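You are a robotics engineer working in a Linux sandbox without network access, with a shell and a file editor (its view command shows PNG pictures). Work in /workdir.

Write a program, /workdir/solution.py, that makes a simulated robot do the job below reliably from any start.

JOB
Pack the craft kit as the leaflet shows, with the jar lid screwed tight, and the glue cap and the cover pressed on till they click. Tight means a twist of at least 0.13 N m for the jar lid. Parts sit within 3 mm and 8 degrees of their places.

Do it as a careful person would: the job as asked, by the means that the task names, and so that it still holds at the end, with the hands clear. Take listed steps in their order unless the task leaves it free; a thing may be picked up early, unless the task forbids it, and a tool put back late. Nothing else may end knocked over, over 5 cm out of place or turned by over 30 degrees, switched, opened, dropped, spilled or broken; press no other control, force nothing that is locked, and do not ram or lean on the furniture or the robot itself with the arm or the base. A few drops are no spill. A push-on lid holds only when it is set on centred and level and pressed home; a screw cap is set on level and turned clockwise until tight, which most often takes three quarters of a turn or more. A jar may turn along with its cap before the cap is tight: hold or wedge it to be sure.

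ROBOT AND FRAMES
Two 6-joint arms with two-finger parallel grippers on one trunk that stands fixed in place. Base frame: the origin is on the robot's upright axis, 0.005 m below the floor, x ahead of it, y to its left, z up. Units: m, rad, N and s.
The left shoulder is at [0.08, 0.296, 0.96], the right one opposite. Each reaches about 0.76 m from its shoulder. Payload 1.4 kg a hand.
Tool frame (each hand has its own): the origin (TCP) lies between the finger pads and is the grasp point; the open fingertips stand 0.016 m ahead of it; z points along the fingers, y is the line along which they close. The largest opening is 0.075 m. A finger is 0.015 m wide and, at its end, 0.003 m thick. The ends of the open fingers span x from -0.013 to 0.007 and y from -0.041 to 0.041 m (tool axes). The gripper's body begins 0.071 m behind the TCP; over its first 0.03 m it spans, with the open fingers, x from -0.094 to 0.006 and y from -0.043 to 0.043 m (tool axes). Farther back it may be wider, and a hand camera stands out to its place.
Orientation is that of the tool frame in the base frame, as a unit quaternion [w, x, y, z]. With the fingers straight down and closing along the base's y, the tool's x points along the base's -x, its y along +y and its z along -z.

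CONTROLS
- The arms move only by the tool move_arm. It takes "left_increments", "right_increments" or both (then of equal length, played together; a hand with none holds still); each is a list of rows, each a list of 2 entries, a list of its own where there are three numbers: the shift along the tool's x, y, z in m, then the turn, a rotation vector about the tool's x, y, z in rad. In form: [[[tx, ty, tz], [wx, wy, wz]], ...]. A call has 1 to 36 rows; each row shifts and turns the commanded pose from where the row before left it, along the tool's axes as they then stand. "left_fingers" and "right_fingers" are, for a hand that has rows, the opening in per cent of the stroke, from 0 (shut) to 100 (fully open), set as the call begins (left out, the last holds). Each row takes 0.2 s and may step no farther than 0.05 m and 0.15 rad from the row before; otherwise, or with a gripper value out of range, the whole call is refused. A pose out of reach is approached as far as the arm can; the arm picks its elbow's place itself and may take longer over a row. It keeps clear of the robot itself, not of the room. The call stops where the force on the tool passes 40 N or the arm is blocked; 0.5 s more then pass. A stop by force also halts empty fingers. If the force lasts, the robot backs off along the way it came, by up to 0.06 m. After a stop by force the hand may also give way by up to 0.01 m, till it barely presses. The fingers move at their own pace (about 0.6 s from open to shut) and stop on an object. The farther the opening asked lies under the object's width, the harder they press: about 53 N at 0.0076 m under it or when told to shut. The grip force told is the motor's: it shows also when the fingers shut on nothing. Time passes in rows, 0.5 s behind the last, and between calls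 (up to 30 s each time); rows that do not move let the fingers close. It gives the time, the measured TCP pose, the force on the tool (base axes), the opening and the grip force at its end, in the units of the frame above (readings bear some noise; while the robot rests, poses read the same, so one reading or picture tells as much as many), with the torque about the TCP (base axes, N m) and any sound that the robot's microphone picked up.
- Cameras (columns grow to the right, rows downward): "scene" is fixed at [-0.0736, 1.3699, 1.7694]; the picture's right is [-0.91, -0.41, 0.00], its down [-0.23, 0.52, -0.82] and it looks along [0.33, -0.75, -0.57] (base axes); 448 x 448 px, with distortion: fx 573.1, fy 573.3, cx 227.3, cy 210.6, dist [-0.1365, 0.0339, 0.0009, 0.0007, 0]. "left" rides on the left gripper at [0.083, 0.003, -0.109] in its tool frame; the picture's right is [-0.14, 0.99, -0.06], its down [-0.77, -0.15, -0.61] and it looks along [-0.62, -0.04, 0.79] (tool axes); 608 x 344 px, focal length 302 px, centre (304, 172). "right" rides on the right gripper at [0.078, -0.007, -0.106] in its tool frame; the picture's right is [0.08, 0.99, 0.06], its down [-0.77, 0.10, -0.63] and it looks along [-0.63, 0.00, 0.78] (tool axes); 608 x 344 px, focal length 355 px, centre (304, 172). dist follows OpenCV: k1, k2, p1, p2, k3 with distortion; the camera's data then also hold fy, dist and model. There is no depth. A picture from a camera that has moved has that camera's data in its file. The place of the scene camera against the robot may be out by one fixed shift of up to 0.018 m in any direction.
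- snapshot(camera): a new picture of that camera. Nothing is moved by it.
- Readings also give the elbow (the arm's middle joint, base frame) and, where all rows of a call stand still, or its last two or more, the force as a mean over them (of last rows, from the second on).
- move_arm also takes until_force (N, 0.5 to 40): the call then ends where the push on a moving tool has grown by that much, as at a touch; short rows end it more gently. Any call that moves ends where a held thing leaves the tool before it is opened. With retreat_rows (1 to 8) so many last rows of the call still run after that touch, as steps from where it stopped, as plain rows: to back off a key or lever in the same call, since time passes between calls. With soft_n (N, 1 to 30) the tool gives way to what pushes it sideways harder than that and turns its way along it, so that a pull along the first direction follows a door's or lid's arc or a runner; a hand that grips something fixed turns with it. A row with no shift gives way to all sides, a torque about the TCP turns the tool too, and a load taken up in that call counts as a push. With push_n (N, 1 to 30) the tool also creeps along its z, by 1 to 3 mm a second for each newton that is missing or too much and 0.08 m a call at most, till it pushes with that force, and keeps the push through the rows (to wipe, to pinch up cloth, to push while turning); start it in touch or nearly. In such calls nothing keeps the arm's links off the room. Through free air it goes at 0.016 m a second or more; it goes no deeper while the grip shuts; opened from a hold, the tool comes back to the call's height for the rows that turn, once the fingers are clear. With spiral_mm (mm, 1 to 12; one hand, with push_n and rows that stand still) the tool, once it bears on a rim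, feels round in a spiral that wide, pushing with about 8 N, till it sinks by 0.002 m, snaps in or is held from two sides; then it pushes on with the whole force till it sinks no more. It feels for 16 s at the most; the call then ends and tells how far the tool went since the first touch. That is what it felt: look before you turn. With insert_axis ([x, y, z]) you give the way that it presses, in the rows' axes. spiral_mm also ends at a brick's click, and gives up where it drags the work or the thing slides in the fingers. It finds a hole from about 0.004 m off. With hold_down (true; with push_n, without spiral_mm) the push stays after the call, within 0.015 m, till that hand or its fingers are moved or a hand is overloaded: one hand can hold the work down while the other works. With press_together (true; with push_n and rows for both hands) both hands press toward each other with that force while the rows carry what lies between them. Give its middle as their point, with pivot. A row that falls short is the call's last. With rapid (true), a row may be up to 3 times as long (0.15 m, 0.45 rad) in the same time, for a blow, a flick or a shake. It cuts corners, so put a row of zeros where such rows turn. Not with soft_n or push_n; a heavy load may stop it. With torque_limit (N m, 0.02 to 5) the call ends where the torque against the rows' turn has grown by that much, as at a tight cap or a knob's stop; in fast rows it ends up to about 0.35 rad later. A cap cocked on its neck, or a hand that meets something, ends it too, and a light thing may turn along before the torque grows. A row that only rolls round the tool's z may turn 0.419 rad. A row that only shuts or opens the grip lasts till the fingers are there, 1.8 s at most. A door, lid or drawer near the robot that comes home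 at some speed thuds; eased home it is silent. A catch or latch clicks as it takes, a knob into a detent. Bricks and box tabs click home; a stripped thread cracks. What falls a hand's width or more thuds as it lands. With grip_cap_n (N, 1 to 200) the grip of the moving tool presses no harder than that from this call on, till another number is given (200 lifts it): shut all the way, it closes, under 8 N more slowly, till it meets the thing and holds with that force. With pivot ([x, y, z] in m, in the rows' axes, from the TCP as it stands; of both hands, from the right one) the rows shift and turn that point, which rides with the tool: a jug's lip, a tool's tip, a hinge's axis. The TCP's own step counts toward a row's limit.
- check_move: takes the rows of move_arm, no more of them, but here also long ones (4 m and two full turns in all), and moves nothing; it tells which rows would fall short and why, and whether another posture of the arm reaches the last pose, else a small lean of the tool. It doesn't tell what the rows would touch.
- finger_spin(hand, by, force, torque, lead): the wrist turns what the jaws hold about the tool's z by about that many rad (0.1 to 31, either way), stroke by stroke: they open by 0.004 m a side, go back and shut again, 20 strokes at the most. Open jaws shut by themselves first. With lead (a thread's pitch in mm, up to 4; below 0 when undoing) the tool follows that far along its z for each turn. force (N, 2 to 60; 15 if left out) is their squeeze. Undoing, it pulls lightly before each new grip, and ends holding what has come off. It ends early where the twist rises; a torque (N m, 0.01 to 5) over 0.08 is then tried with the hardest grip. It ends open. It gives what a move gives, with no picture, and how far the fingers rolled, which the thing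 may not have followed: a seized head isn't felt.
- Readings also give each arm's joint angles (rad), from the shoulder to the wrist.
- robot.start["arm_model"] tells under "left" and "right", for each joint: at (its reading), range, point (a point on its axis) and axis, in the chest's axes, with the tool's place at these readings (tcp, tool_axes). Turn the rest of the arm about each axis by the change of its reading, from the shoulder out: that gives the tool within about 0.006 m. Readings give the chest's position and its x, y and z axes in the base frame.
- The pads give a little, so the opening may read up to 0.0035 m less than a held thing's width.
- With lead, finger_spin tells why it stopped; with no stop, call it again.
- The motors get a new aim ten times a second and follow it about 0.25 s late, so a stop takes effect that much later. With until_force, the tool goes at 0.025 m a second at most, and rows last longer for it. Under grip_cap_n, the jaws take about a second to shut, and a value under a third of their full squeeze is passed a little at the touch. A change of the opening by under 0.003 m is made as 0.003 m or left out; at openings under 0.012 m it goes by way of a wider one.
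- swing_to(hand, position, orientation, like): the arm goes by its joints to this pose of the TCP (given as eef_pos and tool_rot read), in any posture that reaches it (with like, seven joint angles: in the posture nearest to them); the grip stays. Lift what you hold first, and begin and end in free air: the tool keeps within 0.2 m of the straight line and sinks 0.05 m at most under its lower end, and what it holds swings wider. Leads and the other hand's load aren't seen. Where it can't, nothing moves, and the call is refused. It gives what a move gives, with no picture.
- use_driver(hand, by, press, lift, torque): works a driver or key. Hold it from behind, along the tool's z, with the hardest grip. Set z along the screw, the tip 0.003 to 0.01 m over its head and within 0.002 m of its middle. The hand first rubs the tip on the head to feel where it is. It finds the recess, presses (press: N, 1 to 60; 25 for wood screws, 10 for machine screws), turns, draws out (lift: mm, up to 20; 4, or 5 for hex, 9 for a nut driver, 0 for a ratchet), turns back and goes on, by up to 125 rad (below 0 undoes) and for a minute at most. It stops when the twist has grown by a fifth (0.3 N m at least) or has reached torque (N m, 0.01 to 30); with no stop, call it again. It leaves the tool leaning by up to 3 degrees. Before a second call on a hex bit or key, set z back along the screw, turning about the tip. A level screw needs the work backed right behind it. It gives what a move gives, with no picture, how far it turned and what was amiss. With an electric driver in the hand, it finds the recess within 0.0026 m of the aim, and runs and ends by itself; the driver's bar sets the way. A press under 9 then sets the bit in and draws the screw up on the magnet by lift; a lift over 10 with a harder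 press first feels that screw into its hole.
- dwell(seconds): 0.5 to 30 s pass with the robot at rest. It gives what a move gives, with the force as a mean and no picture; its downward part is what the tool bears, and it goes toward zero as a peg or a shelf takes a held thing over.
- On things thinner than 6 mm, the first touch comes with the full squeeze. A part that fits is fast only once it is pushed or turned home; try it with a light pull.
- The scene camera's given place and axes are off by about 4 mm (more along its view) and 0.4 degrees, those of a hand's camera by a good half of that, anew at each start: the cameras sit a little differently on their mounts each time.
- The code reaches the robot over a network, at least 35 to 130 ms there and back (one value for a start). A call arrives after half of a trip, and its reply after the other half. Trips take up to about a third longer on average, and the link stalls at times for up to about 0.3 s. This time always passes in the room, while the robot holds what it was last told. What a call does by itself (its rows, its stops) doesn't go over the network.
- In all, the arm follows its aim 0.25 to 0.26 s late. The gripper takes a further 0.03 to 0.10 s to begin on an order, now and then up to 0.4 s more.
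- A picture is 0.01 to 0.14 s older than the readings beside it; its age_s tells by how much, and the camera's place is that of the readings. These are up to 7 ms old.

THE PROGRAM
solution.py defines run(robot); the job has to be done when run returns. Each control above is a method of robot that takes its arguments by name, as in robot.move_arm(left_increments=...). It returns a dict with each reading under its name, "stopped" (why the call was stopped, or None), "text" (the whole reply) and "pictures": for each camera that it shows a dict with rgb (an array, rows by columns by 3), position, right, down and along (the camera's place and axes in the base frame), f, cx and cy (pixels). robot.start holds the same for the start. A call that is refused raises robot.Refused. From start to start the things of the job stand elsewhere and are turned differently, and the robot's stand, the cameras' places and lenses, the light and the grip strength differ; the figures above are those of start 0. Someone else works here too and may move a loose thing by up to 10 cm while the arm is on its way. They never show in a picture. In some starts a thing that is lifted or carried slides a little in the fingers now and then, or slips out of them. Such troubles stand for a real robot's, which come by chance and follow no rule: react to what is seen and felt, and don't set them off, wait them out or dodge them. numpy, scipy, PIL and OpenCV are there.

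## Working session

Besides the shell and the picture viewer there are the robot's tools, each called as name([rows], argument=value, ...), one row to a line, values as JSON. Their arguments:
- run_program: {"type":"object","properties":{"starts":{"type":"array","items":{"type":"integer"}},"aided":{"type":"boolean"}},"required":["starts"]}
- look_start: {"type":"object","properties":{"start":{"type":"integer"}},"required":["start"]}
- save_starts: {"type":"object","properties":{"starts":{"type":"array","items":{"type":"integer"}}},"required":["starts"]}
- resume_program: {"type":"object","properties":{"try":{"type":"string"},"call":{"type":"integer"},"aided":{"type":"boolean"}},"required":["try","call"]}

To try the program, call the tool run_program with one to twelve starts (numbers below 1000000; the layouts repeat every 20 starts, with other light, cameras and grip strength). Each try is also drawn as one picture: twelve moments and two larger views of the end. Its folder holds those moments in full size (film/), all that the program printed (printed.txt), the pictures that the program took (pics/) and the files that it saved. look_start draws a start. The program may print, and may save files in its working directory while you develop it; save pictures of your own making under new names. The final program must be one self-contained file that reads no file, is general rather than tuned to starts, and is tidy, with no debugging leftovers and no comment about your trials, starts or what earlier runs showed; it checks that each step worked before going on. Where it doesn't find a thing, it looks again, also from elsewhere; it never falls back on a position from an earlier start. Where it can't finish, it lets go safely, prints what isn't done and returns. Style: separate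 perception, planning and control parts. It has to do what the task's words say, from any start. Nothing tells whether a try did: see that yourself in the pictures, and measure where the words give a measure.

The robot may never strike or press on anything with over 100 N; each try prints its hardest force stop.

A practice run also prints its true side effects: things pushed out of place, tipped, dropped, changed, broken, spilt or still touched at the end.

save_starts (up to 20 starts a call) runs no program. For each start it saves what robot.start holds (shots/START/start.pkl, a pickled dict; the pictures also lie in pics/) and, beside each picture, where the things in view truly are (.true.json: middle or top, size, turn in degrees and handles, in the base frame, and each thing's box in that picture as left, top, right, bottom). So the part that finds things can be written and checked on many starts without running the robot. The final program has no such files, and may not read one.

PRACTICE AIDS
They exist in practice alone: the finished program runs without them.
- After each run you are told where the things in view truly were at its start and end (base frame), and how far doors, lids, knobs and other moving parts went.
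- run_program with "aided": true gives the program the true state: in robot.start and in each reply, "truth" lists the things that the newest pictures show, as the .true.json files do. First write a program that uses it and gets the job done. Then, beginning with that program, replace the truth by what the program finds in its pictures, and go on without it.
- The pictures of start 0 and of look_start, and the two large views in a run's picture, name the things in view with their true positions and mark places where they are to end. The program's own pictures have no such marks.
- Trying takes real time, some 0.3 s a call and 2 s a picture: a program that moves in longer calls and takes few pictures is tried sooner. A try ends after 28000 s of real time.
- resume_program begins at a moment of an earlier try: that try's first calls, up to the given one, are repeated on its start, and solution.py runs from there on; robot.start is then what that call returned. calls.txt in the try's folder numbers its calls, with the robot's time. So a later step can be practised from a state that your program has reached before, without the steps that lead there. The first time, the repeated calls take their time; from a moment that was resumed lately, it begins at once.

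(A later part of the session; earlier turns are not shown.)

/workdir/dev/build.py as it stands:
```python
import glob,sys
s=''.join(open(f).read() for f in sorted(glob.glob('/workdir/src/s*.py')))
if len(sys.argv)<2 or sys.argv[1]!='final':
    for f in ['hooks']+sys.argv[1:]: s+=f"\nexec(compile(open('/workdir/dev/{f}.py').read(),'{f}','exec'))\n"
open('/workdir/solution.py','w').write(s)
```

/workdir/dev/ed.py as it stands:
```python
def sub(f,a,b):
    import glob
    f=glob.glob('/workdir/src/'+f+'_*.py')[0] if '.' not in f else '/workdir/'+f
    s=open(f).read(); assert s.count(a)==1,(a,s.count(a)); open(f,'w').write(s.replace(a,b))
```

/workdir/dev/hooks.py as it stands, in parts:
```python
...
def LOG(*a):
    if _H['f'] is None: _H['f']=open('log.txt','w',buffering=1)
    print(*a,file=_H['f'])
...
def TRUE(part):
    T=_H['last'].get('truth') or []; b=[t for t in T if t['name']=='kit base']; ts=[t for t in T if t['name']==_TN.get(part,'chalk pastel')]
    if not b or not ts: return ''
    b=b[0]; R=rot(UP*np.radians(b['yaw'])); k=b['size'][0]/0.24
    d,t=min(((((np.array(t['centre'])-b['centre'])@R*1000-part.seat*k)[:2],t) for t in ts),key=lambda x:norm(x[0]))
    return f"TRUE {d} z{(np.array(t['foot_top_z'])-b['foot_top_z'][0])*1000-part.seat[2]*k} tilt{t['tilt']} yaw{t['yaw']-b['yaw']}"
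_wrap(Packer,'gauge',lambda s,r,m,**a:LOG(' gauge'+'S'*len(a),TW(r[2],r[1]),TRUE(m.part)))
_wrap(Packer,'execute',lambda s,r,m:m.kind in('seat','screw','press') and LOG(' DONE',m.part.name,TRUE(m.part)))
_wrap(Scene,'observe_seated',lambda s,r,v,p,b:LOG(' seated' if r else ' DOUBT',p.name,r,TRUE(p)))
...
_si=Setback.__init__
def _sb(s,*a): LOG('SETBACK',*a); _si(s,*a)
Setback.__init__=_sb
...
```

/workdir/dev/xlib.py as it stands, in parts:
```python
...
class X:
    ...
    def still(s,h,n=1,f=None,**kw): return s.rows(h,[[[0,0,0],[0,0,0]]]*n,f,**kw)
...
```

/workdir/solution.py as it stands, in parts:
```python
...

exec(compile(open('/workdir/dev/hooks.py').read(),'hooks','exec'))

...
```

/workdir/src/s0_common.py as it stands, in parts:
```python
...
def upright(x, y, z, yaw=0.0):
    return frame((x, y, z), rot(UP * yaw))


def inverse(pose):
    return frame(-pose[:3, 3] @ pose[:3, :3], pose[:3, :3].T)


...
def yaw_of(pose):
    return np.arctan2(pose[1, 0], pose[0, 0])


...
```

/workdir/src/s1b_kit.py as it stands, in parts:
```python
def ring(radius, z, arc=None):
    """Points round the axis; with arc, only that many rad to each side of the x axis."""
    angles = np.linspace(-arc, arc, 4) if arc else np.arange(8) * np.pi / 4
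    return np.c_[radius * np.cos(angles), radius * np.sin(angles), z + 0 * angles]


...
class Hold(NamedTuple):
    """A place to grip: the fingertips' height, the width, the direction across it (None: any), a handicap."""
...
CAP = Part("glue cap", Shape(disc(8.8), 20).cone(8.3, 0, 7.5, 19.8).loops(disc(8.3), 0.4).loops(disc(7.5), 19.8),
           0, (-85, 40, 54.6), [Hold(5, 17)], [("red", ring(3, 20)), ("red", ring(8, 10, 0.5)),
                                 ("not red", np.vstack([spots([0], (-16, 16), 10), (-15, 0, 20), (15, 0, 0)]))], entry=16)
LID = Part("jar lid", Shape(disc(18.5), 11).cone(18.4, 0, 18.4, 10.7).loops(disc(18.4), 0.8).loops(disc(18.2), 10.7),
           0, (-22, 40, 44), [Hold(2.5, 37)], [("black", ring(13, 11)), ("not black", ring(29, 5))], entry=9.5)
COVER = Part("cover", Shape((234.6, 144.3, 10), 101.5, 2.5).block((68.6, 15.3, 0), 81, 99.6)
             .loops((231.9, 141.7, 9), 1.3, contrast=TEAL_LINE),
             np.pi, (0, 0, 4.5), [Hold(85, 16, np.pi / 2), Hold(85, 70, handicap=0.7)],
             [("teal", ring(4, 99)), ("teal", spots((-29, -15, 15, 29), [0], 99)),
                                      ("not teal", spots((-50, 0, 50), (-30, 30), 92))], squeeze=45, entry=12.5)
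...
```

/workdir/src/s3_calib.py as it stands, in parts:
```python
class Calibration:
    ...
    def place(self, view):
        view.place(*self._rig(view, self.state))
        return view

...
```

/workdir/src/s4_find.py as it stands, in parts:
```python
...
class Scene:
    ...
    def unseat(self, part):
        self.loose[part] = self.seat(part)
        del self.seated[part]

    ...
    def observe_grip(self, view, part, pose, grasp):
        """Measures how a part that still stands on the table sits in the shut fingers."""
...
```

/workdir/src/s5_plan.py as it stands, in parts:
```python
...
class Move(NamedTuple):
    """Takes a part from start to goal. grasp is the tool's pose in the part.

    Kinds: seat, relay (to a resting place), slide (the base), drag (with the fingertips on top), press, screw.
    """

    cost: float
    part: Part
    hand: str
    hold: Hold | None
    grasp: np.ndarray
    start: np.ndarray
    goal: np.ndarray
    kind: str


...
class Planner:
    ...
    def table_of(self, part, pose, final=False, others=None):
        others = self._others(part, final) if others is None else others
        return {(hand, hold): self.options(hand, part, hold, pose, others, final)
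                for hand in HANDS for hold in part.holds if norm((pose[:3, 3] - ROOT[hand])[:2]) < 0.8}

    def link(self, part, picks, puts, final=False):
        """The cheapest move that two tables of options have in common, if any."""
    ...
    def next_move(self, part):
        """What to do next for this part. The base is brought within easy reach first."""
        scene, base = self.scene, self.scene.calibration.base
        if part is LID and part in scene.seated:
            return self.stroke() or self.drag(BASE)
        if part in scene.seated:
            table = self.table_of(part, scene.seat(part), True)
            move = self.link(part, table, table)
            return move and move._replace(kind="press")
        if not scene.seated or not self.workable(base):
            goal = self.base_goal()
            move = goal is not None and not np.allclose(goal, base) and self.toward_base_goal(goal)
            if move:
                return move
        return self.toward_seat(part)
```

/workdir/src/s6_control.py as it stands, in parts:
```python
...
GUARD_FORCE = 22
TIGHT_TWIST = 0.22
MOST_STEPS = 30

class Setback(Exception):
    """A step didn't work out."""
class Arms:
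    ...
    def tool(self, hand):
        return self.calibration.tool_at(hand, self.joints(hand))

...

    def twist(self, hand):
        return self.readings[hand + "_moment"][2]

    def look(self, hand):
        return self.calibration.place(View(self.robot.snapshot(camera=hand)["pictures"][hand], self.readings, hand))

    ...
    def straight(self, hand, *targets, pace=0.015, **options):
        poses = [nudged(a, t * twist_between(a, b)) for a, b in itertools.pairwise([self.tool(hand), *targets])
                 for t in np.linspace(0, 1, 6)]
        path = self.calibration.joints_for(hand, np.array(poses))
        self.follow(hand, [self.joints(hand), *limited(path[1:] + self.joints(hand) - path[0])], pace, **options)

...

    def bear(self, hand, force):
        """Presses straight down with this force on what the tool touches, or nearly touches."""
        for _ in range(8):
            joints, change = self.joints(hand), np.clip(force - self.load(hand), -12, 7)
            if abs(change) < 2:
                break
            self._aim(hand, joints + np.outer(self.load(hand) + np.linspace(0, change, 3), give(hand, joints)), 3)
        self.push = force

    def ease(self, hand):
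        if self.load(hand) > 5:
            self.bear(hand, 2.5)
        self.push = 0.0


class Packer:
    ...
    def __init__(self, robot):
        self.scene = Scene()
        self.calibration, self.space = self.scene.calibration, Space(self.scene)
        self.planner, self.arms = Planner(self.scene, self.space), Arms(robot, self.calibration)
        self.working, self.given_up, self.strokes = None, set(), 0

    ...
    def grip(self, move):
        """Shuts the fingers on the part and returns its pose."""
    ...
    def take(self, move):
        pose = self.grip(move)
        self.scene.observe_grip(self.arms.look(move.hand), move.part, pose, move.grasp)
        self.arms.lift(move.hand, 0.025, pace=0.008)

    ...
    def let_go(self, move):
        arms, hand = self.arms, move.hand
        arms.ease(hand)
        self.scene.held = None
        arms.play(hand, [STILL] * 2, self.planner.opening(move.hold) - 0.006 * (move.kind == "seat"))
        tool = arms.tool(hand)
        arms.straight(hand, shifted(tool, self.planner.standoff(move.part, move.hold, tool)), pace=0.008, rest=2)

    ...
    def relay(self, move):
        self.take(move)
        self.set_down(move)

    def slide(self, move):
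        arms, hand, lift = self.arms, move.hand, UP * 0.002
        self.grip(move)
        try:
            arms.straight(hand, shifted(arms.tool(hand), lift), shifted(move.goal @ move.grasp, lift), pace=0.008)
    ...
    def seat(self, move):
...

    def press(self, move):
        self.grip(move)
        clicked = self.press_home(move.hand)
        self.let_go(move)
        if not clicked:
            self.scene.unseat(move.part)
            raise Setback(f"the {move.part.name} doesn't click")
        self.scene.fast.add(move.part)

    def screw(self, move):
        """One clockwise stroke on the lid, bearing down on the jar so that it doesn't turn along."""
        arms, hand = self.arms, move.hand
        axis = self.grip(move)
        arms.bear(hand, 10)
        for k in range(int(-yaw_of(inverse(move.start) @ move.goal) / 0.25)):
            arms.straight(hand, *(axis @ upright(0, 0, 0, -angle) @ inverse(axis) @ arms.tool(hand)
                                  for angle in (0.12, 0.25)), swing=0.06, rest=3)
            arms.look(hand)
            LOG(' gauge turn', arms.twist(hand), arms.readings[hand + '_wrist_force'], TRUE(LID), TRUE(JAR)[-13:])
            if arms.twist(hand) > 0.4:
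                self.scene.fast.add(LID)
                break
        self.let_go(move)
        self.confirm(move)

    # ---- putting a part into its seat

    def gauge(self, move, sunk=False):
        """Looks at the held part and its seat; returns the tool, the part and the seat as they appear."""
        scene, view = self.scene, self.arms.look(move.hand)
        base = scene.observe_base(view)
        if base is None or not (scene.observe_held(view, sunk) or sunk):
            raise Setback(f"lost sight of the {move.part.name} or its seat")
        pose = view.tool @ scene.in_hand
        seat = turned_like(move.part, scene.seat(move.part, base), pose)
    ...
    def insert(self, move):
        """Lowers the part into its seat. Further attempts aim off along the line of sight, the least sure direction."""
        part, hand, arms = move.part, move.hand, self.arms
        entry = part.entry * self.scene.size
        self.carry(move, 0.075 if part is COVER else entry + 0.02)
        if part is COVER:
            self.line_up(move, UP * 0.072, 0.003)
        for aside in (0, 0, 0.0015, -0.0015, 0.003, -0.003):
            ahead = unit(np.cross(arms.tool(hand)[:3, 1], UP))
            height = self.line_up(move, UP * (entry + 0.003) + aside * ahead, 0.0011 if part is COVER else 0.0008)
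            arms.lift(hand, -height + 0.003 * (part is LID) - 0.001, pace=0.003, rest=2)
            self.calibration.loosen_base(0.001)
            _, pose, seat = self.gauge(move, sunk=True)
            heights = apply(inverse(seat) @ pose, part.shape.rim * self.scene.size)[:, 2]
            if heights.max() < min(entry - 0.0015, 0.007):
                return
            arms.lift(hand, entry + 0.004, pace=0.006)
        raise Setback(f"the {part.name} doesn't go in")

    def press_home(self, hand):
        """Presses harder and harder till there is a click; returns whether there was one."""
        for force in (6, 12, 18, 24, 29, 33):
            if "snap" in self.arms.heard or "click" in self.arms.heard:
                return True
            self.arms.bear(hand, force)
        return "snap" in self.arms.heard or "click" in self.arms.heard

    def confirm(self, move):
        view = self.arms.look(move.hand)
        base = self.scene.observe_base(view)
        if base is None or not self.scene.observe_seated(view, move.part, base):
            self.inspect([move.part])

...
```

```bash
cd /workdir && W=330 dev/lg 021 . gauge
```

```text
 gauge 10 0.04 start 9.1 0.02 turned 0.1 0.0 [-0.4, -0.2, 3.4] 198.0 STOP
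 gauge 10 0.052 start 8.9 0.02 turned 0.49 0.06 [-0.4, 0.2, 9.1] 198.0 None
 gauge 20 0.09 start 18.9 -0.04 turned 0.06 -0.01 [1.0, 1.1, 4.6] 194.0 STOP
 gauge 20 0.102 start 18.5 0.0 turned 0.13 -0.03 [-1.9, -0.5, 5.4] 194.0 STOP
 gauge 20 0.114 start 20.6 -0.05 turned 0.03 -0.02 [3.0, 4.0, 6.8] 192.0 STOP
 gauge 20 0.126 start 18.9 -0.01 turned 0.49 0.06 [1.3, 1.9, 18.2] 192.0 None
 gauge 28 0.13 start 26.6 0.06 turned 0.49 0.11 [0.4, -0.3, 23.0] 190.0 None
 gauge 35 0.16 start 30.4 0.03 turned 0.11 -0.03 [1.9, 3.3, 14.2] 187.0 STOP
 gauge 35 0.172 start 33.3 0.02 turned 0.03 0.0 [2.2, 4.5, 16.9] 185.0 STOP
 gauge 35 0.184 start 35.0 0.05 turned 0.03 0.0 [1.8, 3.1, 17.1] 183.0 STOP
 gauge 35 0.196 start 33.9 0.05 turned 0.15 -0.01 [2.0, 3.3, 16.1] 183.0 STOP
 gauge 35 0.208 start 35.2 -0.02 turned 0.48 0.19 [0.2, 0.9, 33.1] 183.0 None
 gauge free -1 0.02 -0.01 None
 gauge free 1 0.02 0.02 None
 gauge free -1 0.035 -0.03 None
 gauge free 1 0.035 0.06 None
 gauge free -1 0.06 0.03 None
 gauge free 1 0.06 0.0 None
```

```bash
cd /workdir/dev
python - <<'E'
from ed import sub
s=open('/workdir/src/s6_control.py').read()
a=s.index('    def press(self, move):'); b=s.index('    # ---- putting a part into its seat')
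s=s[:a]+'''    def screw(self, move):
        """One clockwise stroke on the lid. Once the thread has seated, the hand bears down to hold the jar still."""
        arms, hand = self.arms, move.hand
        axis, left = self.grip(move), -yaw_of(inverse(move.start) @ move.goal)
        for push, twist in ((14, 0.05), TIGHTENING[min(self.tightenings, len(TIGHTENING) - 1)]):
            arms.bear(hand, push)
            before = arms.tool(hand)
            stopped = arms.turn(hand, axis, -left, torque_limit=twist)
            gone = -yaw_of(arms.tool(hand) @ inverse(before))
            left, self.screwed = left - gone, self.screwed + gone
            self.tightenings += push > 20
            if stopped and self.screwed < LEAST_SCREWING:
                arms.ease(hand)
                arms.turn(hand, axis, gone + 0.5)
                self.scene.unseat(LID)
                self.scene.observe_grip(arms.look(hand), LID, axis, move.grasp)
                raise Setback("the lid sits cocked")
            if stopped and push > 20:
                self.scene.fast.add(LID)
            if not stopped or left < 0.6:
                break
        self.let_go(move)
        self.confirm(move)

'''+s[b:]
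open('/workdir/src/s6_control.py','w').write(s)
sub('s6','TIGHT_TWIST = 0.22\n','''TIGHTENING = [(34, 0.175), (35, 0.165), (36, 0.15), (36, 0.135)]  # push (N) and twist (N m) of each attempt
LEAST_SCREWING = 2.5  # rad; a lid that binds sooner is cocked
''')
sub('s6','self.working, self.given_up, self.strokes = None, set(), 0','self.working, self.given_up = None, set()\n        self.screwed, self.tightenings = 0.0, 0')
sub('s6','''    def twist(self, hand):
        return self.readings[hand + "_moment"][2]

''','')
sub('s6','''    def bear(self, hand, force):''','''    def turn(self, hand, axis, angle, **options):
        """Turns the tool about an upright axis; returns whether a torque limit ended that."""
        try:
            self.straight(hand, *(axis @ upright(0, 0, 0, share * angle) @ inverse(axis) @ self.tool(hand)
                                  for share in np.linspace(0.1, 1, 10)), swing=0.1, **options)
        except Setback as stop:
            if "torque grew" not in str(stop):
                raise
            return True
        return False

    def bear(self, hand, force):''')
sub('s6','''        self.take(move)
        self.insert(move)
        clicked = part in (CAP, COVER) and self.press_home(move.hand)
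        scene.seated[part] = scene.place(part)
        if clicked:
            scene.fast.add(part)
        self.let_go(move)''','''        self.take(move)
        self.insert(move)
        scene.seated[part] = scene.place(part)
        if part in (CAP, COVER):
            scene.fast.add(part)
        self.screwed = 0.0
        self.let_go(move)''')
sub('s6','''            if heights.max() < min(entry - 0.0015, 0.007):
                return
''','''            if heights.max() < min(entry - 0.0015, 0.007) and (part not in (CAP, COVER) or self.press_home(hand)):
                return
            arms.ease(hand)
''')
sub('s5','''        if part in scene.seated:
            table = self.table_of(part, scene.seat(part), True)
            move = self.link(part, table, table)
            return move and move._replace(kind="press")
''','')
sub('s5','drag (with the fingertips on top), press, screw.','drag (with the fingertips on top), screw.')
sub('s1b','(-22, 40, 44), [Hold(2.5, 37)], [("black", ring(13, 11)), ("not black", ring(29, 5))], entry=9.5)','(-22, 40, 45), [Hold(2.5, 37)], [("black", ring(13, 11)), ("not black", ring(29, 5))], entry=8.5)')
sub('dev/hooks.py',"def _sb(s,*a): LOG('SETBACK',*a)","def _sb(s,*a): LOG('SETBACK' if 'torque grew' not in a[0] else ' torque',*a)")
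sub('dev/hooks.py',"LOG(' DONE',m.part.name,TRUE(m.part))","LOG(' DONE',m.part.name,TRUE(m.part),*([round(s.screwed,1),s.tightenings,LID in s.scene.fast]*(m.kind=='screw')))")
E
python build.py
```

```text
(no output)
```

run_program(starts=[106,102,103,108], aided=true)

```text
start 106: the program ran to its end; ended at 872 s after 549 calls; force stops 0; side effects: none; picture: runs/022_start106/film.png
truly, at the start (base frame, m): kit base middle [0.497, 0.026, 0.767], turned -136.0 degrees; chalk pastel middle [0.522, 0.196, 0.755], turned 6.0 degrees; chalk pastel middle [0.388, 0.413, 0.755], turned -123.0 degrees; chalk pastel middle [0.361, 0.239, 0.755], turned 172.0 degrees; chalk pastel middle [0.287, -0.067, 0.755], turned -83.0 degrees; glue bottle middle [0.362, -0.269, 0.776], turned 129.0 degrees; glitter jar middle [0.347, 0.14, 0.768], turned -109.0 degrees; yarn spool middle [0.608, 0.163, 0.768], turned 56.0 degrees; sticker roll middle [0.406, -0.213, 0.757], turned -19.0 degrees; stamp block middle [0.591, 0.311, 0.761], turned -56.0 degrees; bottle cap middle [0.46, 0.188, 0.757], turned -178.0 degrees; jar lid middle [0.267, 0.385, 0.753], turned 83.0 degrees; kit cover middle [0.564, -0.295, 0.795], turned 141.0 degrees
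truly, at the end (base frame, m): kit base middle [0.373, -0.054, 0.767], turned -107.0 degrees; chalk pastel middle [0.374, 0.035, 0.764], turned 73.0 degrees; chalk pastel middle [0.365, 0.005, 0.764], turned -107.0 degrees; chalk pastel middle [0.357, -0.024, 0.764], turned -107.0 degrees; chalk pastel middle [0.348, -0.053, 0.764], turned -107.0 degrees; glue bottle middle [0.431, 0.011, 0.785], turned 176.0 degrees; glitter jar middle [0.414, -0.046, 0.777], turned -141.0 degrees; yarn spool middle [0.397, -0.101, 0.783], turned 3.0 degrees; sticker roll middle [0.349, -0.128, 0.773], turned -1.0 degrees; stamp block middle [0.325, -0.083, 0.77], turned 163.0 degrees; bottle cap middle [0.431, 0.011, 0.809], turned 177.0 degrees; jar lid middle [0.414, -0.046, 0.795], turned 53.0 degrees; kit cover middle [0.373, -0.054, 0.8], turned 72.0 degrees
lost sight of the cover or its seat
the cover has moved
lost sight of the cover or its seat

start 102: the program ran to its end; ended at 1609 s after 929 calls; force stops 0; side effects: none; picture: runs/022_start102/film.png
truly, at the start (base frame, m): kit base middle [0.583, -0.236, 0.753], turned -96.0 degrees; chalk pastel middle [0.593, 0.182, 0.741], turned 132.0 degrees; chalk pastel middle [0.376, -0.089, 0.741], turned 176.0 degrees; chalk pastel middle [0.589, 0.271, 0.741], turned -14.0 degrees; chalk pastel middle [0.503, -0.015, 0.741], turned -39.0 degrees; glue bottle middle [0.431, -0.175, 0.762], turned -92.0 degrees; glitter jar middle [0.491, 0.155, 0.754], turned 180.0 degrees; yarn spool middle [0.392, -0.269, 0.754], turned 132.0 degrees; sticker roll middle [0.714, -0.361, 0.743], turned -72.0 degrees; stamp block middle [0.472, 0.047, 0.746], turned 129.0 degrees; bottle cap middle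 [0.68, -0.081, 0.743], turned 85.0 degrees; jar lid middle [0.415, -0.388, 0.739], turned 176.0 degrees; kit cover middle [0.477, -0.506, 0.782], turned -12.0 degrees; venus ball middle [0.533, 0.451, 0.759], turned -104.0 degrees; neptune ball middle [0.509, 0.583, 0.762], turned -127.0 degrees; saturn ball middle [0.594, 0.457, 0.763], turned -97.0 degrees
truly, at the end (base frame, m): kit base middle [0.455, -0.252, 0.753], turned -82.0 degrees; chalk pastel middle [0.418, -0.17, 0.75], turned 98.0 degrees; chalk pastel middle [0.422, -0.201, 0.75], turned 98.0 degrees; chalk pastel middle [0.427, -0.232, 0.75], turned -82.0 degrees; chalk pastel middle [0.432, -0.262, 0.75], turned -82.0 degrees; glue bottle middle [0.481, -0.167, 0.772], turned -91.0 degrees; glitter jar middle [0.489, -0.227, 0.764], turned 1.0 degrees; yarn spool middle [0.499, -0.285, 0.77], turned 147.0 degrees; sticker roll middle [0.467, -0.331, 0.759], turned -139.0 degrees; stamp block middle [0.424, -0.3, 0.756], turned 98.0 degrees; bottle cap middle [0.481, -0.167, 0.796], turned 56.0 degrees; jar lid middle [0.489, -0.227, 0.782], turned -93.0 degrees; kit cover middle [0.477, -0.522, 0.782], turned -7.0 degrees; venus ball middle [0.533, 0.451, 0.759], turned -104.0 degrees
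stopped in row 6 (right hand): the force on the tool changed by as much as was asked; the commanded pose now lies on the row's line, as far along as the tool got
the hand doesn't get to its place
the pink chalk doesn't go in
the cover doesn't show
the cover doesn't show
the cover doesn't show
the cover doesn't show
the cover doesn't show
the cover doesn't show
the cover doesn't show
the cover doesn't show
the cover doesn't show
the cover doesn't show

start 103: the program ran to its end; ended at 891 s after 549 calls; force stops 0; side effects: none; picture: runs/022_start103/film.png
truly, at the start (base frame, m): kit base middle [0.554, -0.046, 0.751], turned -105.0 degrees; chalk pastel middle [0.544, 0.186, 0.738], turned -51.0 degrees; chalk pastel middle [0.772, 0.232, 0.738], turned 174.0 degrees; chalk pastel middle [0.36, 0.039, 0.738], turned 139.0 degrees; chalk pastel middle [0.415, -0.063, 0.738], turned 1.0 degrees; glue bottle middle [0.466, 0.218, 0.76], turned 70.0 degrees; glitter jar middle [0.389, 0.314, 0.752], turned -26.0 degrees; yarn spool middle [0.455, 0.042, 0.751], turned -99.0 degrees; sticker roll middle [0.384, 0.173, 0.741], turned -115.0 degrees; stamp block middle [0.602, 0.125, 0.744], turned -82.0 degrees; bottle cap middle [0.413, -0.215, 0.741], turned 177.0 degrees; jar lid middle [0.572, 0.293, 0.736], turned 102.0 degrees; kit cover middle [0.548, -0.411, 0.779], turned -13.0 degrees; venus ball middle [0.492, 0.563, 0.757], turned -109.0 degrees; neptune ball middle [0.468, 0.659, 0.759], turned -66.0 degrees; saturn ball middle [0.553, 0.554, 0.761], turned -93.0 degrees
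truly, at the end (base frame, m): kit base middle [0.404, 0.072, 0.751], turned -94.0 degrees; chalk pastel middle [0.386, 0.16, 0.748], turned -94.0 degrees; chalk pastel middle [0.384, 0.129, 0.748], turned -76.0 degrees; chalk pastel middle [0.382, 0.097, 0.748], turned -94.0 degrees; chalk pastel middle [0.38, 0.066, 0.748], turned 86.0 degrees; glue bottle middle [0.448, 0.149, 0.769], turned 64.0 degrees; glitter jar middle [0.443, 0.091, 0.761], turned -44.0 degrees; yarn spool middle [0.44, 0.032, 0.767], turned -98.0 degrees; sticker roll middle [0.398, -0.007, 0.757], turned -157.0 degrees; stamp block middle [0.364, 0.031, 0.753], turned -94.0 degrees; bottle cap middle [0.448, 0.149, 0.793], turned -87.0 degrees; jar lid middle [0.443, 0.091, 0.779], turned 43.0 degrees; kit cover middle [0.404, 0.072, 0.784], turned 86.0 degrees

start 108: the program ran to its end; ended at 1173 s after 629 calls; force stops 0; side effects: none; picture: runs/022_start108/film.png
truly, at the start (base frame, m): kit base middle [0.503, -0.023, 0.757], turned 168.0 degrees; chalk pastel middle [0.306, 0.157, 0.744], turned -162.0 degrees; chalk pastel middle [0.567, 0.191, 0.744], turned -142.0 degrees; chalk pastel middle [0.407, -0.262, 0.744], turned -117.0 degrees; chalk pastel middle [0.468, 0.386, 0.744], turned -4.0 degrees; glue bottle middle [0.479, 0.139, 0.767], turned -164.0 degrees; glitter jar middle [0.319, -0.105, 0.758], turned -11.0 degrees; yarn spool middle [0.572, 0.082, 0.758], turned 97.0 degrees; sticker roll middle [0.668, 0.281, 0.747], turned 55.0 degrees; stamp block middle [0.309, 0.048, 0.75], turned -71.0 degrees; bottle cap middle [0.4, -0.306, 0.747], turned -30.0 degrees; jar lid middle [0.632, 0.2, 0.742], turned -96.0 degrees; kit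 cover middle [0.596, -0.358, 0.788], turned 131.0 degrees; venus ball middle [0.395, 0.639, 0.762], turned -116.0 degrees; saturn ball middle [0.459, 0.648, 0.766], turned -122.0 degrees; neptune ball middle [0.372, 0.715, 0.765], turned -61.0 degrees
truly, at the end (base frame, m): kit base middle [0.423, 0.002, 0.757], turned 157.0 degrees; chalk pastel middle [0.518, -0.009, 0.754], turned 157.0 degrees; chalk pastel middle [0.488, 0.004, 0.754], turned -22.0 degrees; chalk pastel middle [0.457, 0.017, 0.754], turned -22.0 degrees; chalk pastel middle [0.427, 0.027, 0.758], turned 158.0 degrees; glue bottle middle [0.479, 0.139, 0.767], turned -164.0 degrees; glitter jar middle [0.319, -0.105, 0.758], turned -11.0 degrees; yarn spool middle [0.572, 0.082, 0.758], turned 97.0 degrees; sticker roll middle [0.668, 0.281, 0.747], turned 55.0 degrees; stamp block middle [0.388, 0.175, 0.75], turned -12.0 degrees; bottle cap middle [0.4, -0.306, 0.747], turned -30.0 degrees; jar lid middle [0.632, 0.2, 0.742], turned -96.0 degrees; kit cover middle [0.596, -0.358, 0.788], turned 131.0 degrees
the yellow chalk doesn't go in
the pink chalk isn't in its seat
the pink chalk doesn't show
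the pink chalk doesn't show
the pink chalk doesn't show
the pink chalk doesn't show
the pink chalk doesn't show
the pink chalk doesn't show
the pink chalk doesn't show
the pink chalk doesn't show
the pink chalk doesn't show
```

```bash
cd /workdir; for r in runs/022*; do echo $r; grep -E "SETB|CRASH|END|!#" $r/log.txt | cut -c1-200 | head -14; done
```

```text
runs/022_start102
  !#38 move r n7 t96.7 [ 408.  -389.8  768.6] F [1.2 0.5 3.4] Mz -0.04 o 0.0498 {'until_force': 22} stopped in row 6 (right hand): the force on the tool changed by as much as was asked; the commanded 
SETBACK stopped in row 6 (right hand): the force on the tool changed by as much as was asked; the commanded pose now lies on the row's line, as far along as the tool got
SETBACK the pink chalk doesn't go in
SETBACK the hand doesn't get to its place
  !#505 move r n5 t789.2 [ 480.6 -170.   804.3] F [ 0.7  0.6 16.2] Mz 0.03 o 0.0152  heard: snap
  !#615 move r n24 t983.3 [ 490.1 -231.   794.3] F [5.4 2.2 3.6] Mz -0.03 o 0.0344 {'torque_limit': 0.05} stopped in row 3 (right hand): the torque grew by the amount asked; the commanded pose is now 
  !#624 move r n23 t998.4 [ 488.3 -232.3  786. ] F [ 4.9  1.  14.7] Mz 0.0 o 0.0342 {'torque_limit': 0.175} stopped in row 4 (right hand): the torque grew by the amount asked; the commanded pose is no
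SETBACK the cover doesn't show
SETBACK the cover doesn't show
SETBACK the cover doesn't show
SETBACK the cover doesn't show
SETBACK the cover doesn't show
SETBACK the cover doesn't show
SETBACK the cover doesn't show
runs/022_start103
  !#419 move l n5 t657.8 [442.9 141.  798.9] F [ 2.  -0.7 18.3] Mz -0.04 o 0.0156  heard: snap
  !#497 move l n24 t804.8 [440.   81.1 792.1] F [-4.   2.4  0.6] Mz -0.05 o 0.0342 {'torque_limit': 0.05} stopped in row 15 (left hand): the torque grew by the amount asked; the commanded pose is now 
  !#506 move l n11 t820.1 [439.2  81.7 786.2] F [-2.9  0.4 12.2] Mz -0.01 o 0.0338 {'torque_limit': 0.175} stopped in row 4 (left hand): the torque grew by the amount asked; the commanded pose is now 
  !#541 move r n5 t877.0 [403.8  57.2 840.4] F [-0.5 -1.5 15.1] Mz 0.02 o 0.0144  heard: snap
END [] cpu83
runs/022_start106
  !#331 move l n5 t494.8 [430.1   1.7 817.9] F [ 2.6 -2.7 13.4] Mz -0.02 o 0.0148  heard: snap
  !#415 move r n24 t652.2 [411.1 -38.8 809.8] F [0.4 0.6 2.1] Mz -0.05 o 0.0336 {'torque_limit': 0.05} stopped in row 19 (right hand): the torque grew by the amount asked; the commanded pose is now th
  !#428 move r n24 t671.8 [412.6 -40.6 810.1] F [3.  2.8 5.3] Mz -0.02 o 0.0331 {'torque_limit': 0.05} stopped in row 3 (right hand): the torque grew by the amount asked; the commanded pose is now the
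  !#437 move r n24 t687.9 [411.1 -41.7 801.6] F [ 2.9  3.1 13.8] Mz -0.01 o 0.0333 {'torque_limit': 0.175} stopped in row 7 (right hand): the torque grew by the amount asked; the commanded pose is now
SETBACK lost sight of the cover or its seat
SETBACK the cover has moved
SETBACK lost sight of the cover or its seat
  !#539 move r n5 t854.3 [369.9 -48.9 851.6] F [ 3.9  2.1 15.9] Mz 0.13 o 0.0647  heard: snap
END [] cpu82
runs/022_start108
SETBACK the yellow chalk doesn't go in
SETBACK the pink chalk isn't in its seat
SETBACK the pink chalk doesn't show
SETBACK the pink chalk doesn't show
SETBACK the pink chalk doesn't show
SETBACK the pink chalk doesn't show
SETBACK the pink chalk doesn't show
SETBACK the pink chalk doesn't show
SETBACK the pink chalk doesn't show
SETBACK the pink chalk doesn't show
SETBACK the pink chalk doesn't show
END ['pink chalk', 'stamp', 'spool', 'sticker roll', 'glue bottle', 'glitter jar', 'glue cap', 'jar lid', 'cover'] cpu101
```

```bash
cd /workdir; for r in runs/022*; do echo $r $(stat -c %y $r/v001.pkl | cut -c12-19) $(stat -c %y $r/log.txt| cut -c12-19) $(ls $r/v*.pkl | wc -l) $(ls $r/pics | wc -l); done; W=150 dev/lg 022_start103 . "MOVE|gauge|DONE|SETB|FIND|DOUBT"; df -h . | tail -1
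```

```text
runs/022_start102 14:54:59 15:21:11 335 676
runs/022_start103 14:55:00 15:12:01 165 336
runs/022_start106 14:54:58 15:14:01 176 358
runs/022_start108 14:55:12 15:11:37 248 502
 FIND {'orange chalk': [534.0, 201.0], 'yellow chalk': [764.0, 257.0], 'grey chalk': [358.0, 49.0], 'pink chalk': [417.0, -51.0], 'stamp': [599.0, 144
MOVE @33 pink chalk relay left lean7 w15 cost1.2 [417.3 -51. ] [475. 300.] cpu41
MOVE @52 grey chalk relay left lean0 w15 cost1.2 [358.3  48.9] [400. 275.] cpu43
MOVE @72 sticker roll relay left lean21 w42 cost1.4 [378.8 184.3] [ 400. -150.] cpu44
MOVE @87 spool relay left lean0 w34 cost1.2 [455.2  54.1] [525. 250.] cpu46
MOVE @104 base slide right lean14 w22.6 cost0.0 [557.6 -28.6] [397.6  91.4] cpu47
MOVE @117 orange chalk seat left lean7 w15 cost0.5 [541.8 208.4] [378.5 175.7] cpu49
 gauge [ 2.5  2.  28.3 -0.1 -0.1  0.6] TRUE [-2.3  2.4] z[28.5 42.5] tilt0 yaw1.0
 gauge [-0.  -0.4  8.7 -0.   0.1  0. ] TRUE [-0.1  0.5] z[ 8.5 23.5] tilt0 yaw0.0
 gaugeS [ 0.2 -0.5  1.7  0.1  0.4 -0.2] TRUE [-0.1  0.5] z[ 1.5 16.5] tilt0 yaw0.0
 DONE orange chalk TRUE [0.9 0.6] z[ 0.5 14.5] tilt0 yaw0.0
MOVE @141 yellow chalk drag left lean55 wNone cost5.4 [763.6 256.8] [683.8 261.7] cpu51
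 FIND {'yellow chalk': [764.0, 259.0]}
MOVE @149 yellow chalk drag left lean55 wNone cost5.4 [764.  259.5] [684.1 264.1] cpu52
 FIND {'yellow chalk': [750.0, 260.0]}
MOVE @159 yellow chalk relay left lean49 w66 cost3.5 [750.4 260.4] [575. 200.] cpu53
MOVE @174 yellow chalk seat left lean14 w15 cost0.2 [580.2 193. ] [376.3 141.8] cpu54
 gauge [ 0.3  1.3 28.   0.1  0.   0. ] TRUE [-0.4  0.7] z[27.5 42.5] tilt89 yaw166.0
 gauge [ 0.2 -2.1 10.4 -0.3  0.1 -0.2] TRUE [2.6 0.9] z[ 9.5 24.5] tilt90 yaw135.0
 gauge [-0.8 -0.5  9.1  0.1  0.  -0.1] TRUE [ 0.7 -0.2] z[ 8.5 23.5] tilt90 yaw163.0
 gaugeS [-0.5 -0.3  1.8 -0.1 -0.3 -0. ] TRUE [0.6 0.8] z[ 1.5 16.5] tilt90 yaw126.0
 DONE yellow chalk TRUE [0.6 0.8] z[ 0.5 14.5] tilt90 yaw55.0
MOVE @198 grey chalk seat left lean0 w15 cost0.1 [402.5 275.7] [376.  110.2] cpu55
 gauge [ 0.   0.6 31.4 -0.5  0.1  0.1] TRUE [-0.6 -0.1] z[31.5 46.5] tilt0 yaw1.0
 gauge [ 0.4 -1.   9.2 -0.   0.1  0. ] TRUE [1.3 1. ] z[ 9.5 23.5] tilt0 yaw0.0
 gauge [ 0.4 -0.6 11.1 -0.  -0.1 -0.3] TRUE [0.3 0.9] z[11.5 25.5] tilt0 yaw0.0
 gauge [ 0.2 -0.7  9.3 -0.1 -0.1 -0.1] TRUE [0.3 0.9] z[ 9.5 23.5] tilt0 yaw0.0
 gaugeS [ 0.3 -0.4  1.3  0.   0.1 -0.1] TRUE [0.3 0.9] z[ 1.5 15.5] tilt0 yaw0.0
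 DONE grey chalk TRUE [0.3 0.9] z[ 0.5 14.5] tilt0 yaw1.0
MOVE @227 pink chalk seat left lean0 w15 cost0.1 [475.6 304. ] [375.2  78.4] cpu58
 gauge [-1.1 -3.4 27.1 -0.6  0.1 -0.3] TRUE [ 4.1 -0.6] z[26.5 41.5] tilt0 yaw180.0
 gauge [ 0.9  1.   8.7  0.2 -0.   0.2] TRUE [0.  1.1] z[ 8.5 22.5] tilt1 yaw180.0
 gauge [ 0.9 -0.6 10.  -0.  -0.1 -0.2] TRUE [1.  1.2] z[ 9.5 24.5] tilt0 yaw180.0
 gauge [-0.9 -0.1  8.9 -0.1 -0.  -0.1] TRUE [1.1 0.2] z[ 8.5 23.5] tilt0 yaw180.0
 gaugeS [-0.8 -0.1  1.6 -0.  -0.  -0.1] TRUE [ 1.1 -0.8] z[ 1.5 15.5] tilt1 yaw180.0
 DONE pink chalk TRUE [-0.8 -1. ] z[ 0.5 14.5] tilt0 yaw180.0
MOVE @258 stamp seat left lean21 w30 cost0.4 [599.  144.6] [360.6  42.3] cpu60
 gauge [-2.6  0.8 26.4  0.4 -0.  -0. ] TRUE [-0.9 -1.2] z[25.5 51.5] tilt1 yaw-1.0
 gauge [ 0.9 -1.2 10.  -0.3  0.  -0.1] TRUE [0.8 3. ] z[ 9.5 35.5] tilt1 yaw-1.0
 gauge [ 0.6  0.9  8.8  0.1 -0.2  0. ] TRUE [-1.1  1.8] z[ 7.5 34.5] tilt1 yaw-1.0
 gauge [ 0.4  0.1 10.7  0.2  0.1 -0. ] TRUE [-0.1  1.9] z[ 9.5 36.5] tilt1 yaw-1.0
 gaugeS [-1.2  0.   1.   0.1  0.1 -0.2] TRUE [-0.1  0.9] z[ 0.5 26.5] tilt1 yaw-1.0
 DONE stamp TRUE [ 0.3 -0.8] z[ 0.5 25.5] tilt0 yaw-2.0
MOVE @291 spool seat left lean0 w34 cost0.0 [523.7 251. ] [439.1  43.8] cpu62
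 gauge [-5.5  2.3 43.  -0.5 -0.1  0. ] TRUE [-1.7 -6. ] z[42.9 82.8] tilt0 yaw-2.0
 gauge [-0.1  0.7 23.9  0.2  0.5  0. ] TRUE [ 0.1 -0.9] z[23.9 63.9] tilt0 yaw-2.0
 gauge [ 0.3  0.8 26.2  0.3 -0.1 -0. ] TRUE [0.  0.1] z[25.9 65.8] tilt1 yaw-2.0
 gaugeS [ 0.5 -0.   2.   0.2 -0.3 -0. ] TRUE [1.  0.1] z[ 1.9 41.9] tilt1 yaw-2.0
 DONE spool TRUE [1.  0.1] z[-0.1 39.9] tilt0 yaw-2.0
MOVE @312 sticker roll seat right lean14 w42 cost0.2 [ 400.3 -146.4] [401.4   0.9] cpu64
 gauge [-4.  -0.9 32.8  0.2  0.2  0. ] TRUE [ 1.6 -3.8] z[32.9 51.9] tilt0 yaw-64.0
 gauge [-0.2  0.1 13.1 -0.1  0.  -0. ] TRUE [0.4 0.1] z[12.9 31.9] tilt0 yaw-64.0
 gaugeS [-0.8 -0.2  0.4  0.3 -0.1 -0. ] TRUE [ 0.4 -0.9] z[-0.1 19.9] tilt0 yaw-64.0
 DONE sticker roll TRUE [ 0.4 -0.9] z[-0.1 18.9] tilt0 yaw-64.0
MOVE @335 glue bottle seat left lean0 w26 cost0.0 [460.8 233.9] [443.8 160.9] cpu66
 gauge [-1.4 -0.3 19.3  1.5  2.8  0. ] TRUE [2.6 2. ] z[11.5 69.5] tilt0 yaw155.0
 gauge [ 0.5  0.3  2.3 -1.1 -3.4  0. ] TRUE [-1.1 -0.6] z[ 0.5 59.5] tilt3 yaw156.0
 gauge [ 0.1  0.1  9.7 -0.  -0.2  0. ] TRUE [-0.1 -0.5] z[ 8.5 65.5] tilt0 yaw156.0
 gaugeS [ 0.4  0.   1.  -0.1 -0.1  0. ] TRUE [-0.1  0.5] z[ 0.5 57.5] tilt0 yaw156.0
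 DONE glue bottle TRUE [-0.1  0.5] z[ 0.5 57.5] tilt0 yaw156.0
MOVE @358 glitter jar seat left lean0 w36 cost0.0 [378.1 326.8] [443.8 101.1] cpu68
 gauge [ 0.3 -1.  28.9 -0.3 -0.5  0. ] TRUE [1.2 0.7] z[29.5 70.5] tilt0 yaw81.0
 gauge [ 0.2  0.5  9.8  0.5  0.1 -0. ] TRUE [0.2 0.6] z[ 9.5 51.5] tilt1 yaw81.0
 gaugeS [-0.1  0.4  0.1  0.4  0.3  0. ] TRUE [0.2 0.6] z[ 0.5 41.5] tilt1 yaw81.0
 DONE glitter jar TRUE [0.2 0.6] z[ 0.5 40.5] tilt0 yaw81.0
MOVE @376 glue cap relay right lean0 w17 cost1.2 [ 426.4 -201.4] [ 375. -100.] cpu70
MOVE @394 glue cap seat left lean7 w17 cost0.1 [376.1 -99. ] [446.1 160.2] cpu71
 gauge [-1.  -3.1 36.7 -0.2 -0.1  0. ] TRUE [ 2.9 -0.3] z[37.1 56.1] tilt0 yaw4.0
 gauge [ 1.4  0.4 18.4 -0.2 -0.1  0. ] TRUE [-0.2  1.4] z[19.1 38.1] tilt0 yaw4.0
 gauge [-0.3  1.  17.  -0.1  0.   0. ] TRUE [-1.1  0.4] z[17.1 36.1] tilt0 yaw4.0
 gauge [ 0.4  0.6 17.8 -0.1 -0.   0. ] TRUE [-0.1  0.5] z[18.1 37.1] tilt0 yaw4.0
 gaugeS [ 1.   0.1  1.1 -0.1  0.1  0. ] TRUE [-0.2  1.4] z[ 2.1 21.1] tilt0 yaw4.0
 DONE glue cap TRUE [-0.1  0.5] z[ 1.1 20.1] tilt0 yaw4.0
MOVE @424 jar lid seat left lean0 w37 cost0.9 [562.2 313.1] [444.  100.7] cpu73
 gauge [-0.4  0.5 29.9 -0.2  0.1  0. ] TRUE [-0.8 -0.4] z[30.3 40.2] tilt0 yaw224.0
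 gauge [ 1.1  0.7 12.2  0.2 -0.3 -0. ] TRUE [-0.8  0.6] z[12.3 23.3] tilt1 yaw224.0
 gauge [ 0.  -0.3 11.1 -0.1  0.1  0. ] TRUE [ 0.2 -0.4] z[11.3 21.3] tilt0 yaw224.0
 gaugeS [-0.1 -0.2  3.6 -0.1  0.1  0. ] TRUE [ 0.2 -0.4] z[ 3.3 14.3] tilt0 yaw224.0
 DONE jar lid TRUE [ 0.2 -0.4] z[ 3.3 14.3] tilt0 yaw224.0
MOVE @447 jar lid screw left lean0 w37 cost-2.0 [444.3  99.6] [444.3  99.6] cpu76
 DONE jar lid TRUE [-0.8 -0.4] z[ 3.3 13.3] tilt0 yaw104.0 2.1 0 False
MOVE @460 jar lid screw left lean0 w37 cost-2.0 [444.  100.4] [444.  100.4] cpu76
 DONE jar lid TRUE [-0.8  0.6] z[ 2.3 12.3] tilt0 yaw-16.0 4.2 0 False
MOVE @473 jar lid screw left lean0 w37 cost-2.0 [443.8 100.9] [443.8 100.9] cpu77
 DONE jar lid TRUE [ 0.2 -0.4] z[ 1.3 11.3] tilt0 yaw225.0 6.2 0 False
MOVE @486 jar lid screw left lean0 w37 cost-2.0 [443.5 101.3] [443.5 101.3] cpu78
 DONE jar lid TRUE [-0.8 -0.4] z[ 0.3 11.3] tilt0 yaw138.0 7.8 1 True
 DOUBT spool None TRUE [ 0.4 -0.2] z[-0.1 39.9] tilt0 yaw-3.0
 DOUBT sticker roll None TRUE [-0.6  1.5] z[-0.1 18.9] tilt0 yaw-63.0
MOVE @516 cover seat right lean21 w16 cost0.3 [ 562.3 -390.6] [405.1  81.7] cpu80
 gauge [ 1.1 -2.7 65.8 -0.3 -0.  -0.1] TRUE [1.9 1.1] z[ 63.7 162.7] tilt1 yaw180.0
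 gauge [ 1.6 -1.5 73.4 -0.1 -0.  -0.2] TRUE [0.9 1.1] z[ 71.7 169.7] tilt0 yaw180.0
 gauge [ 1.6 -1.5 73.4 -0.  -0.  -0.1] TRUE [0.9 1.1] z[ 71.7 169.7] tilt0 yaw180.0
 gauge [-1.1 -0.1 14.3  0.1 -0.1  0. ] TRUE [-0.9 -1.1] z[ 12.7 110.7] tilt0 yaw180.0
 gaugeS [ 0.4  1.4  2.2  0.5 -0.2 -0.1] TRUE [-1.  -0.1] z[ 1.7 98.7] tilt0 yaw180.0
 DONE cover TRUE [0. 0.] z[ 0.7 96.7] tilt0 yaw180.0
/dev/vda        252G  3.1G   79G   4% /
```

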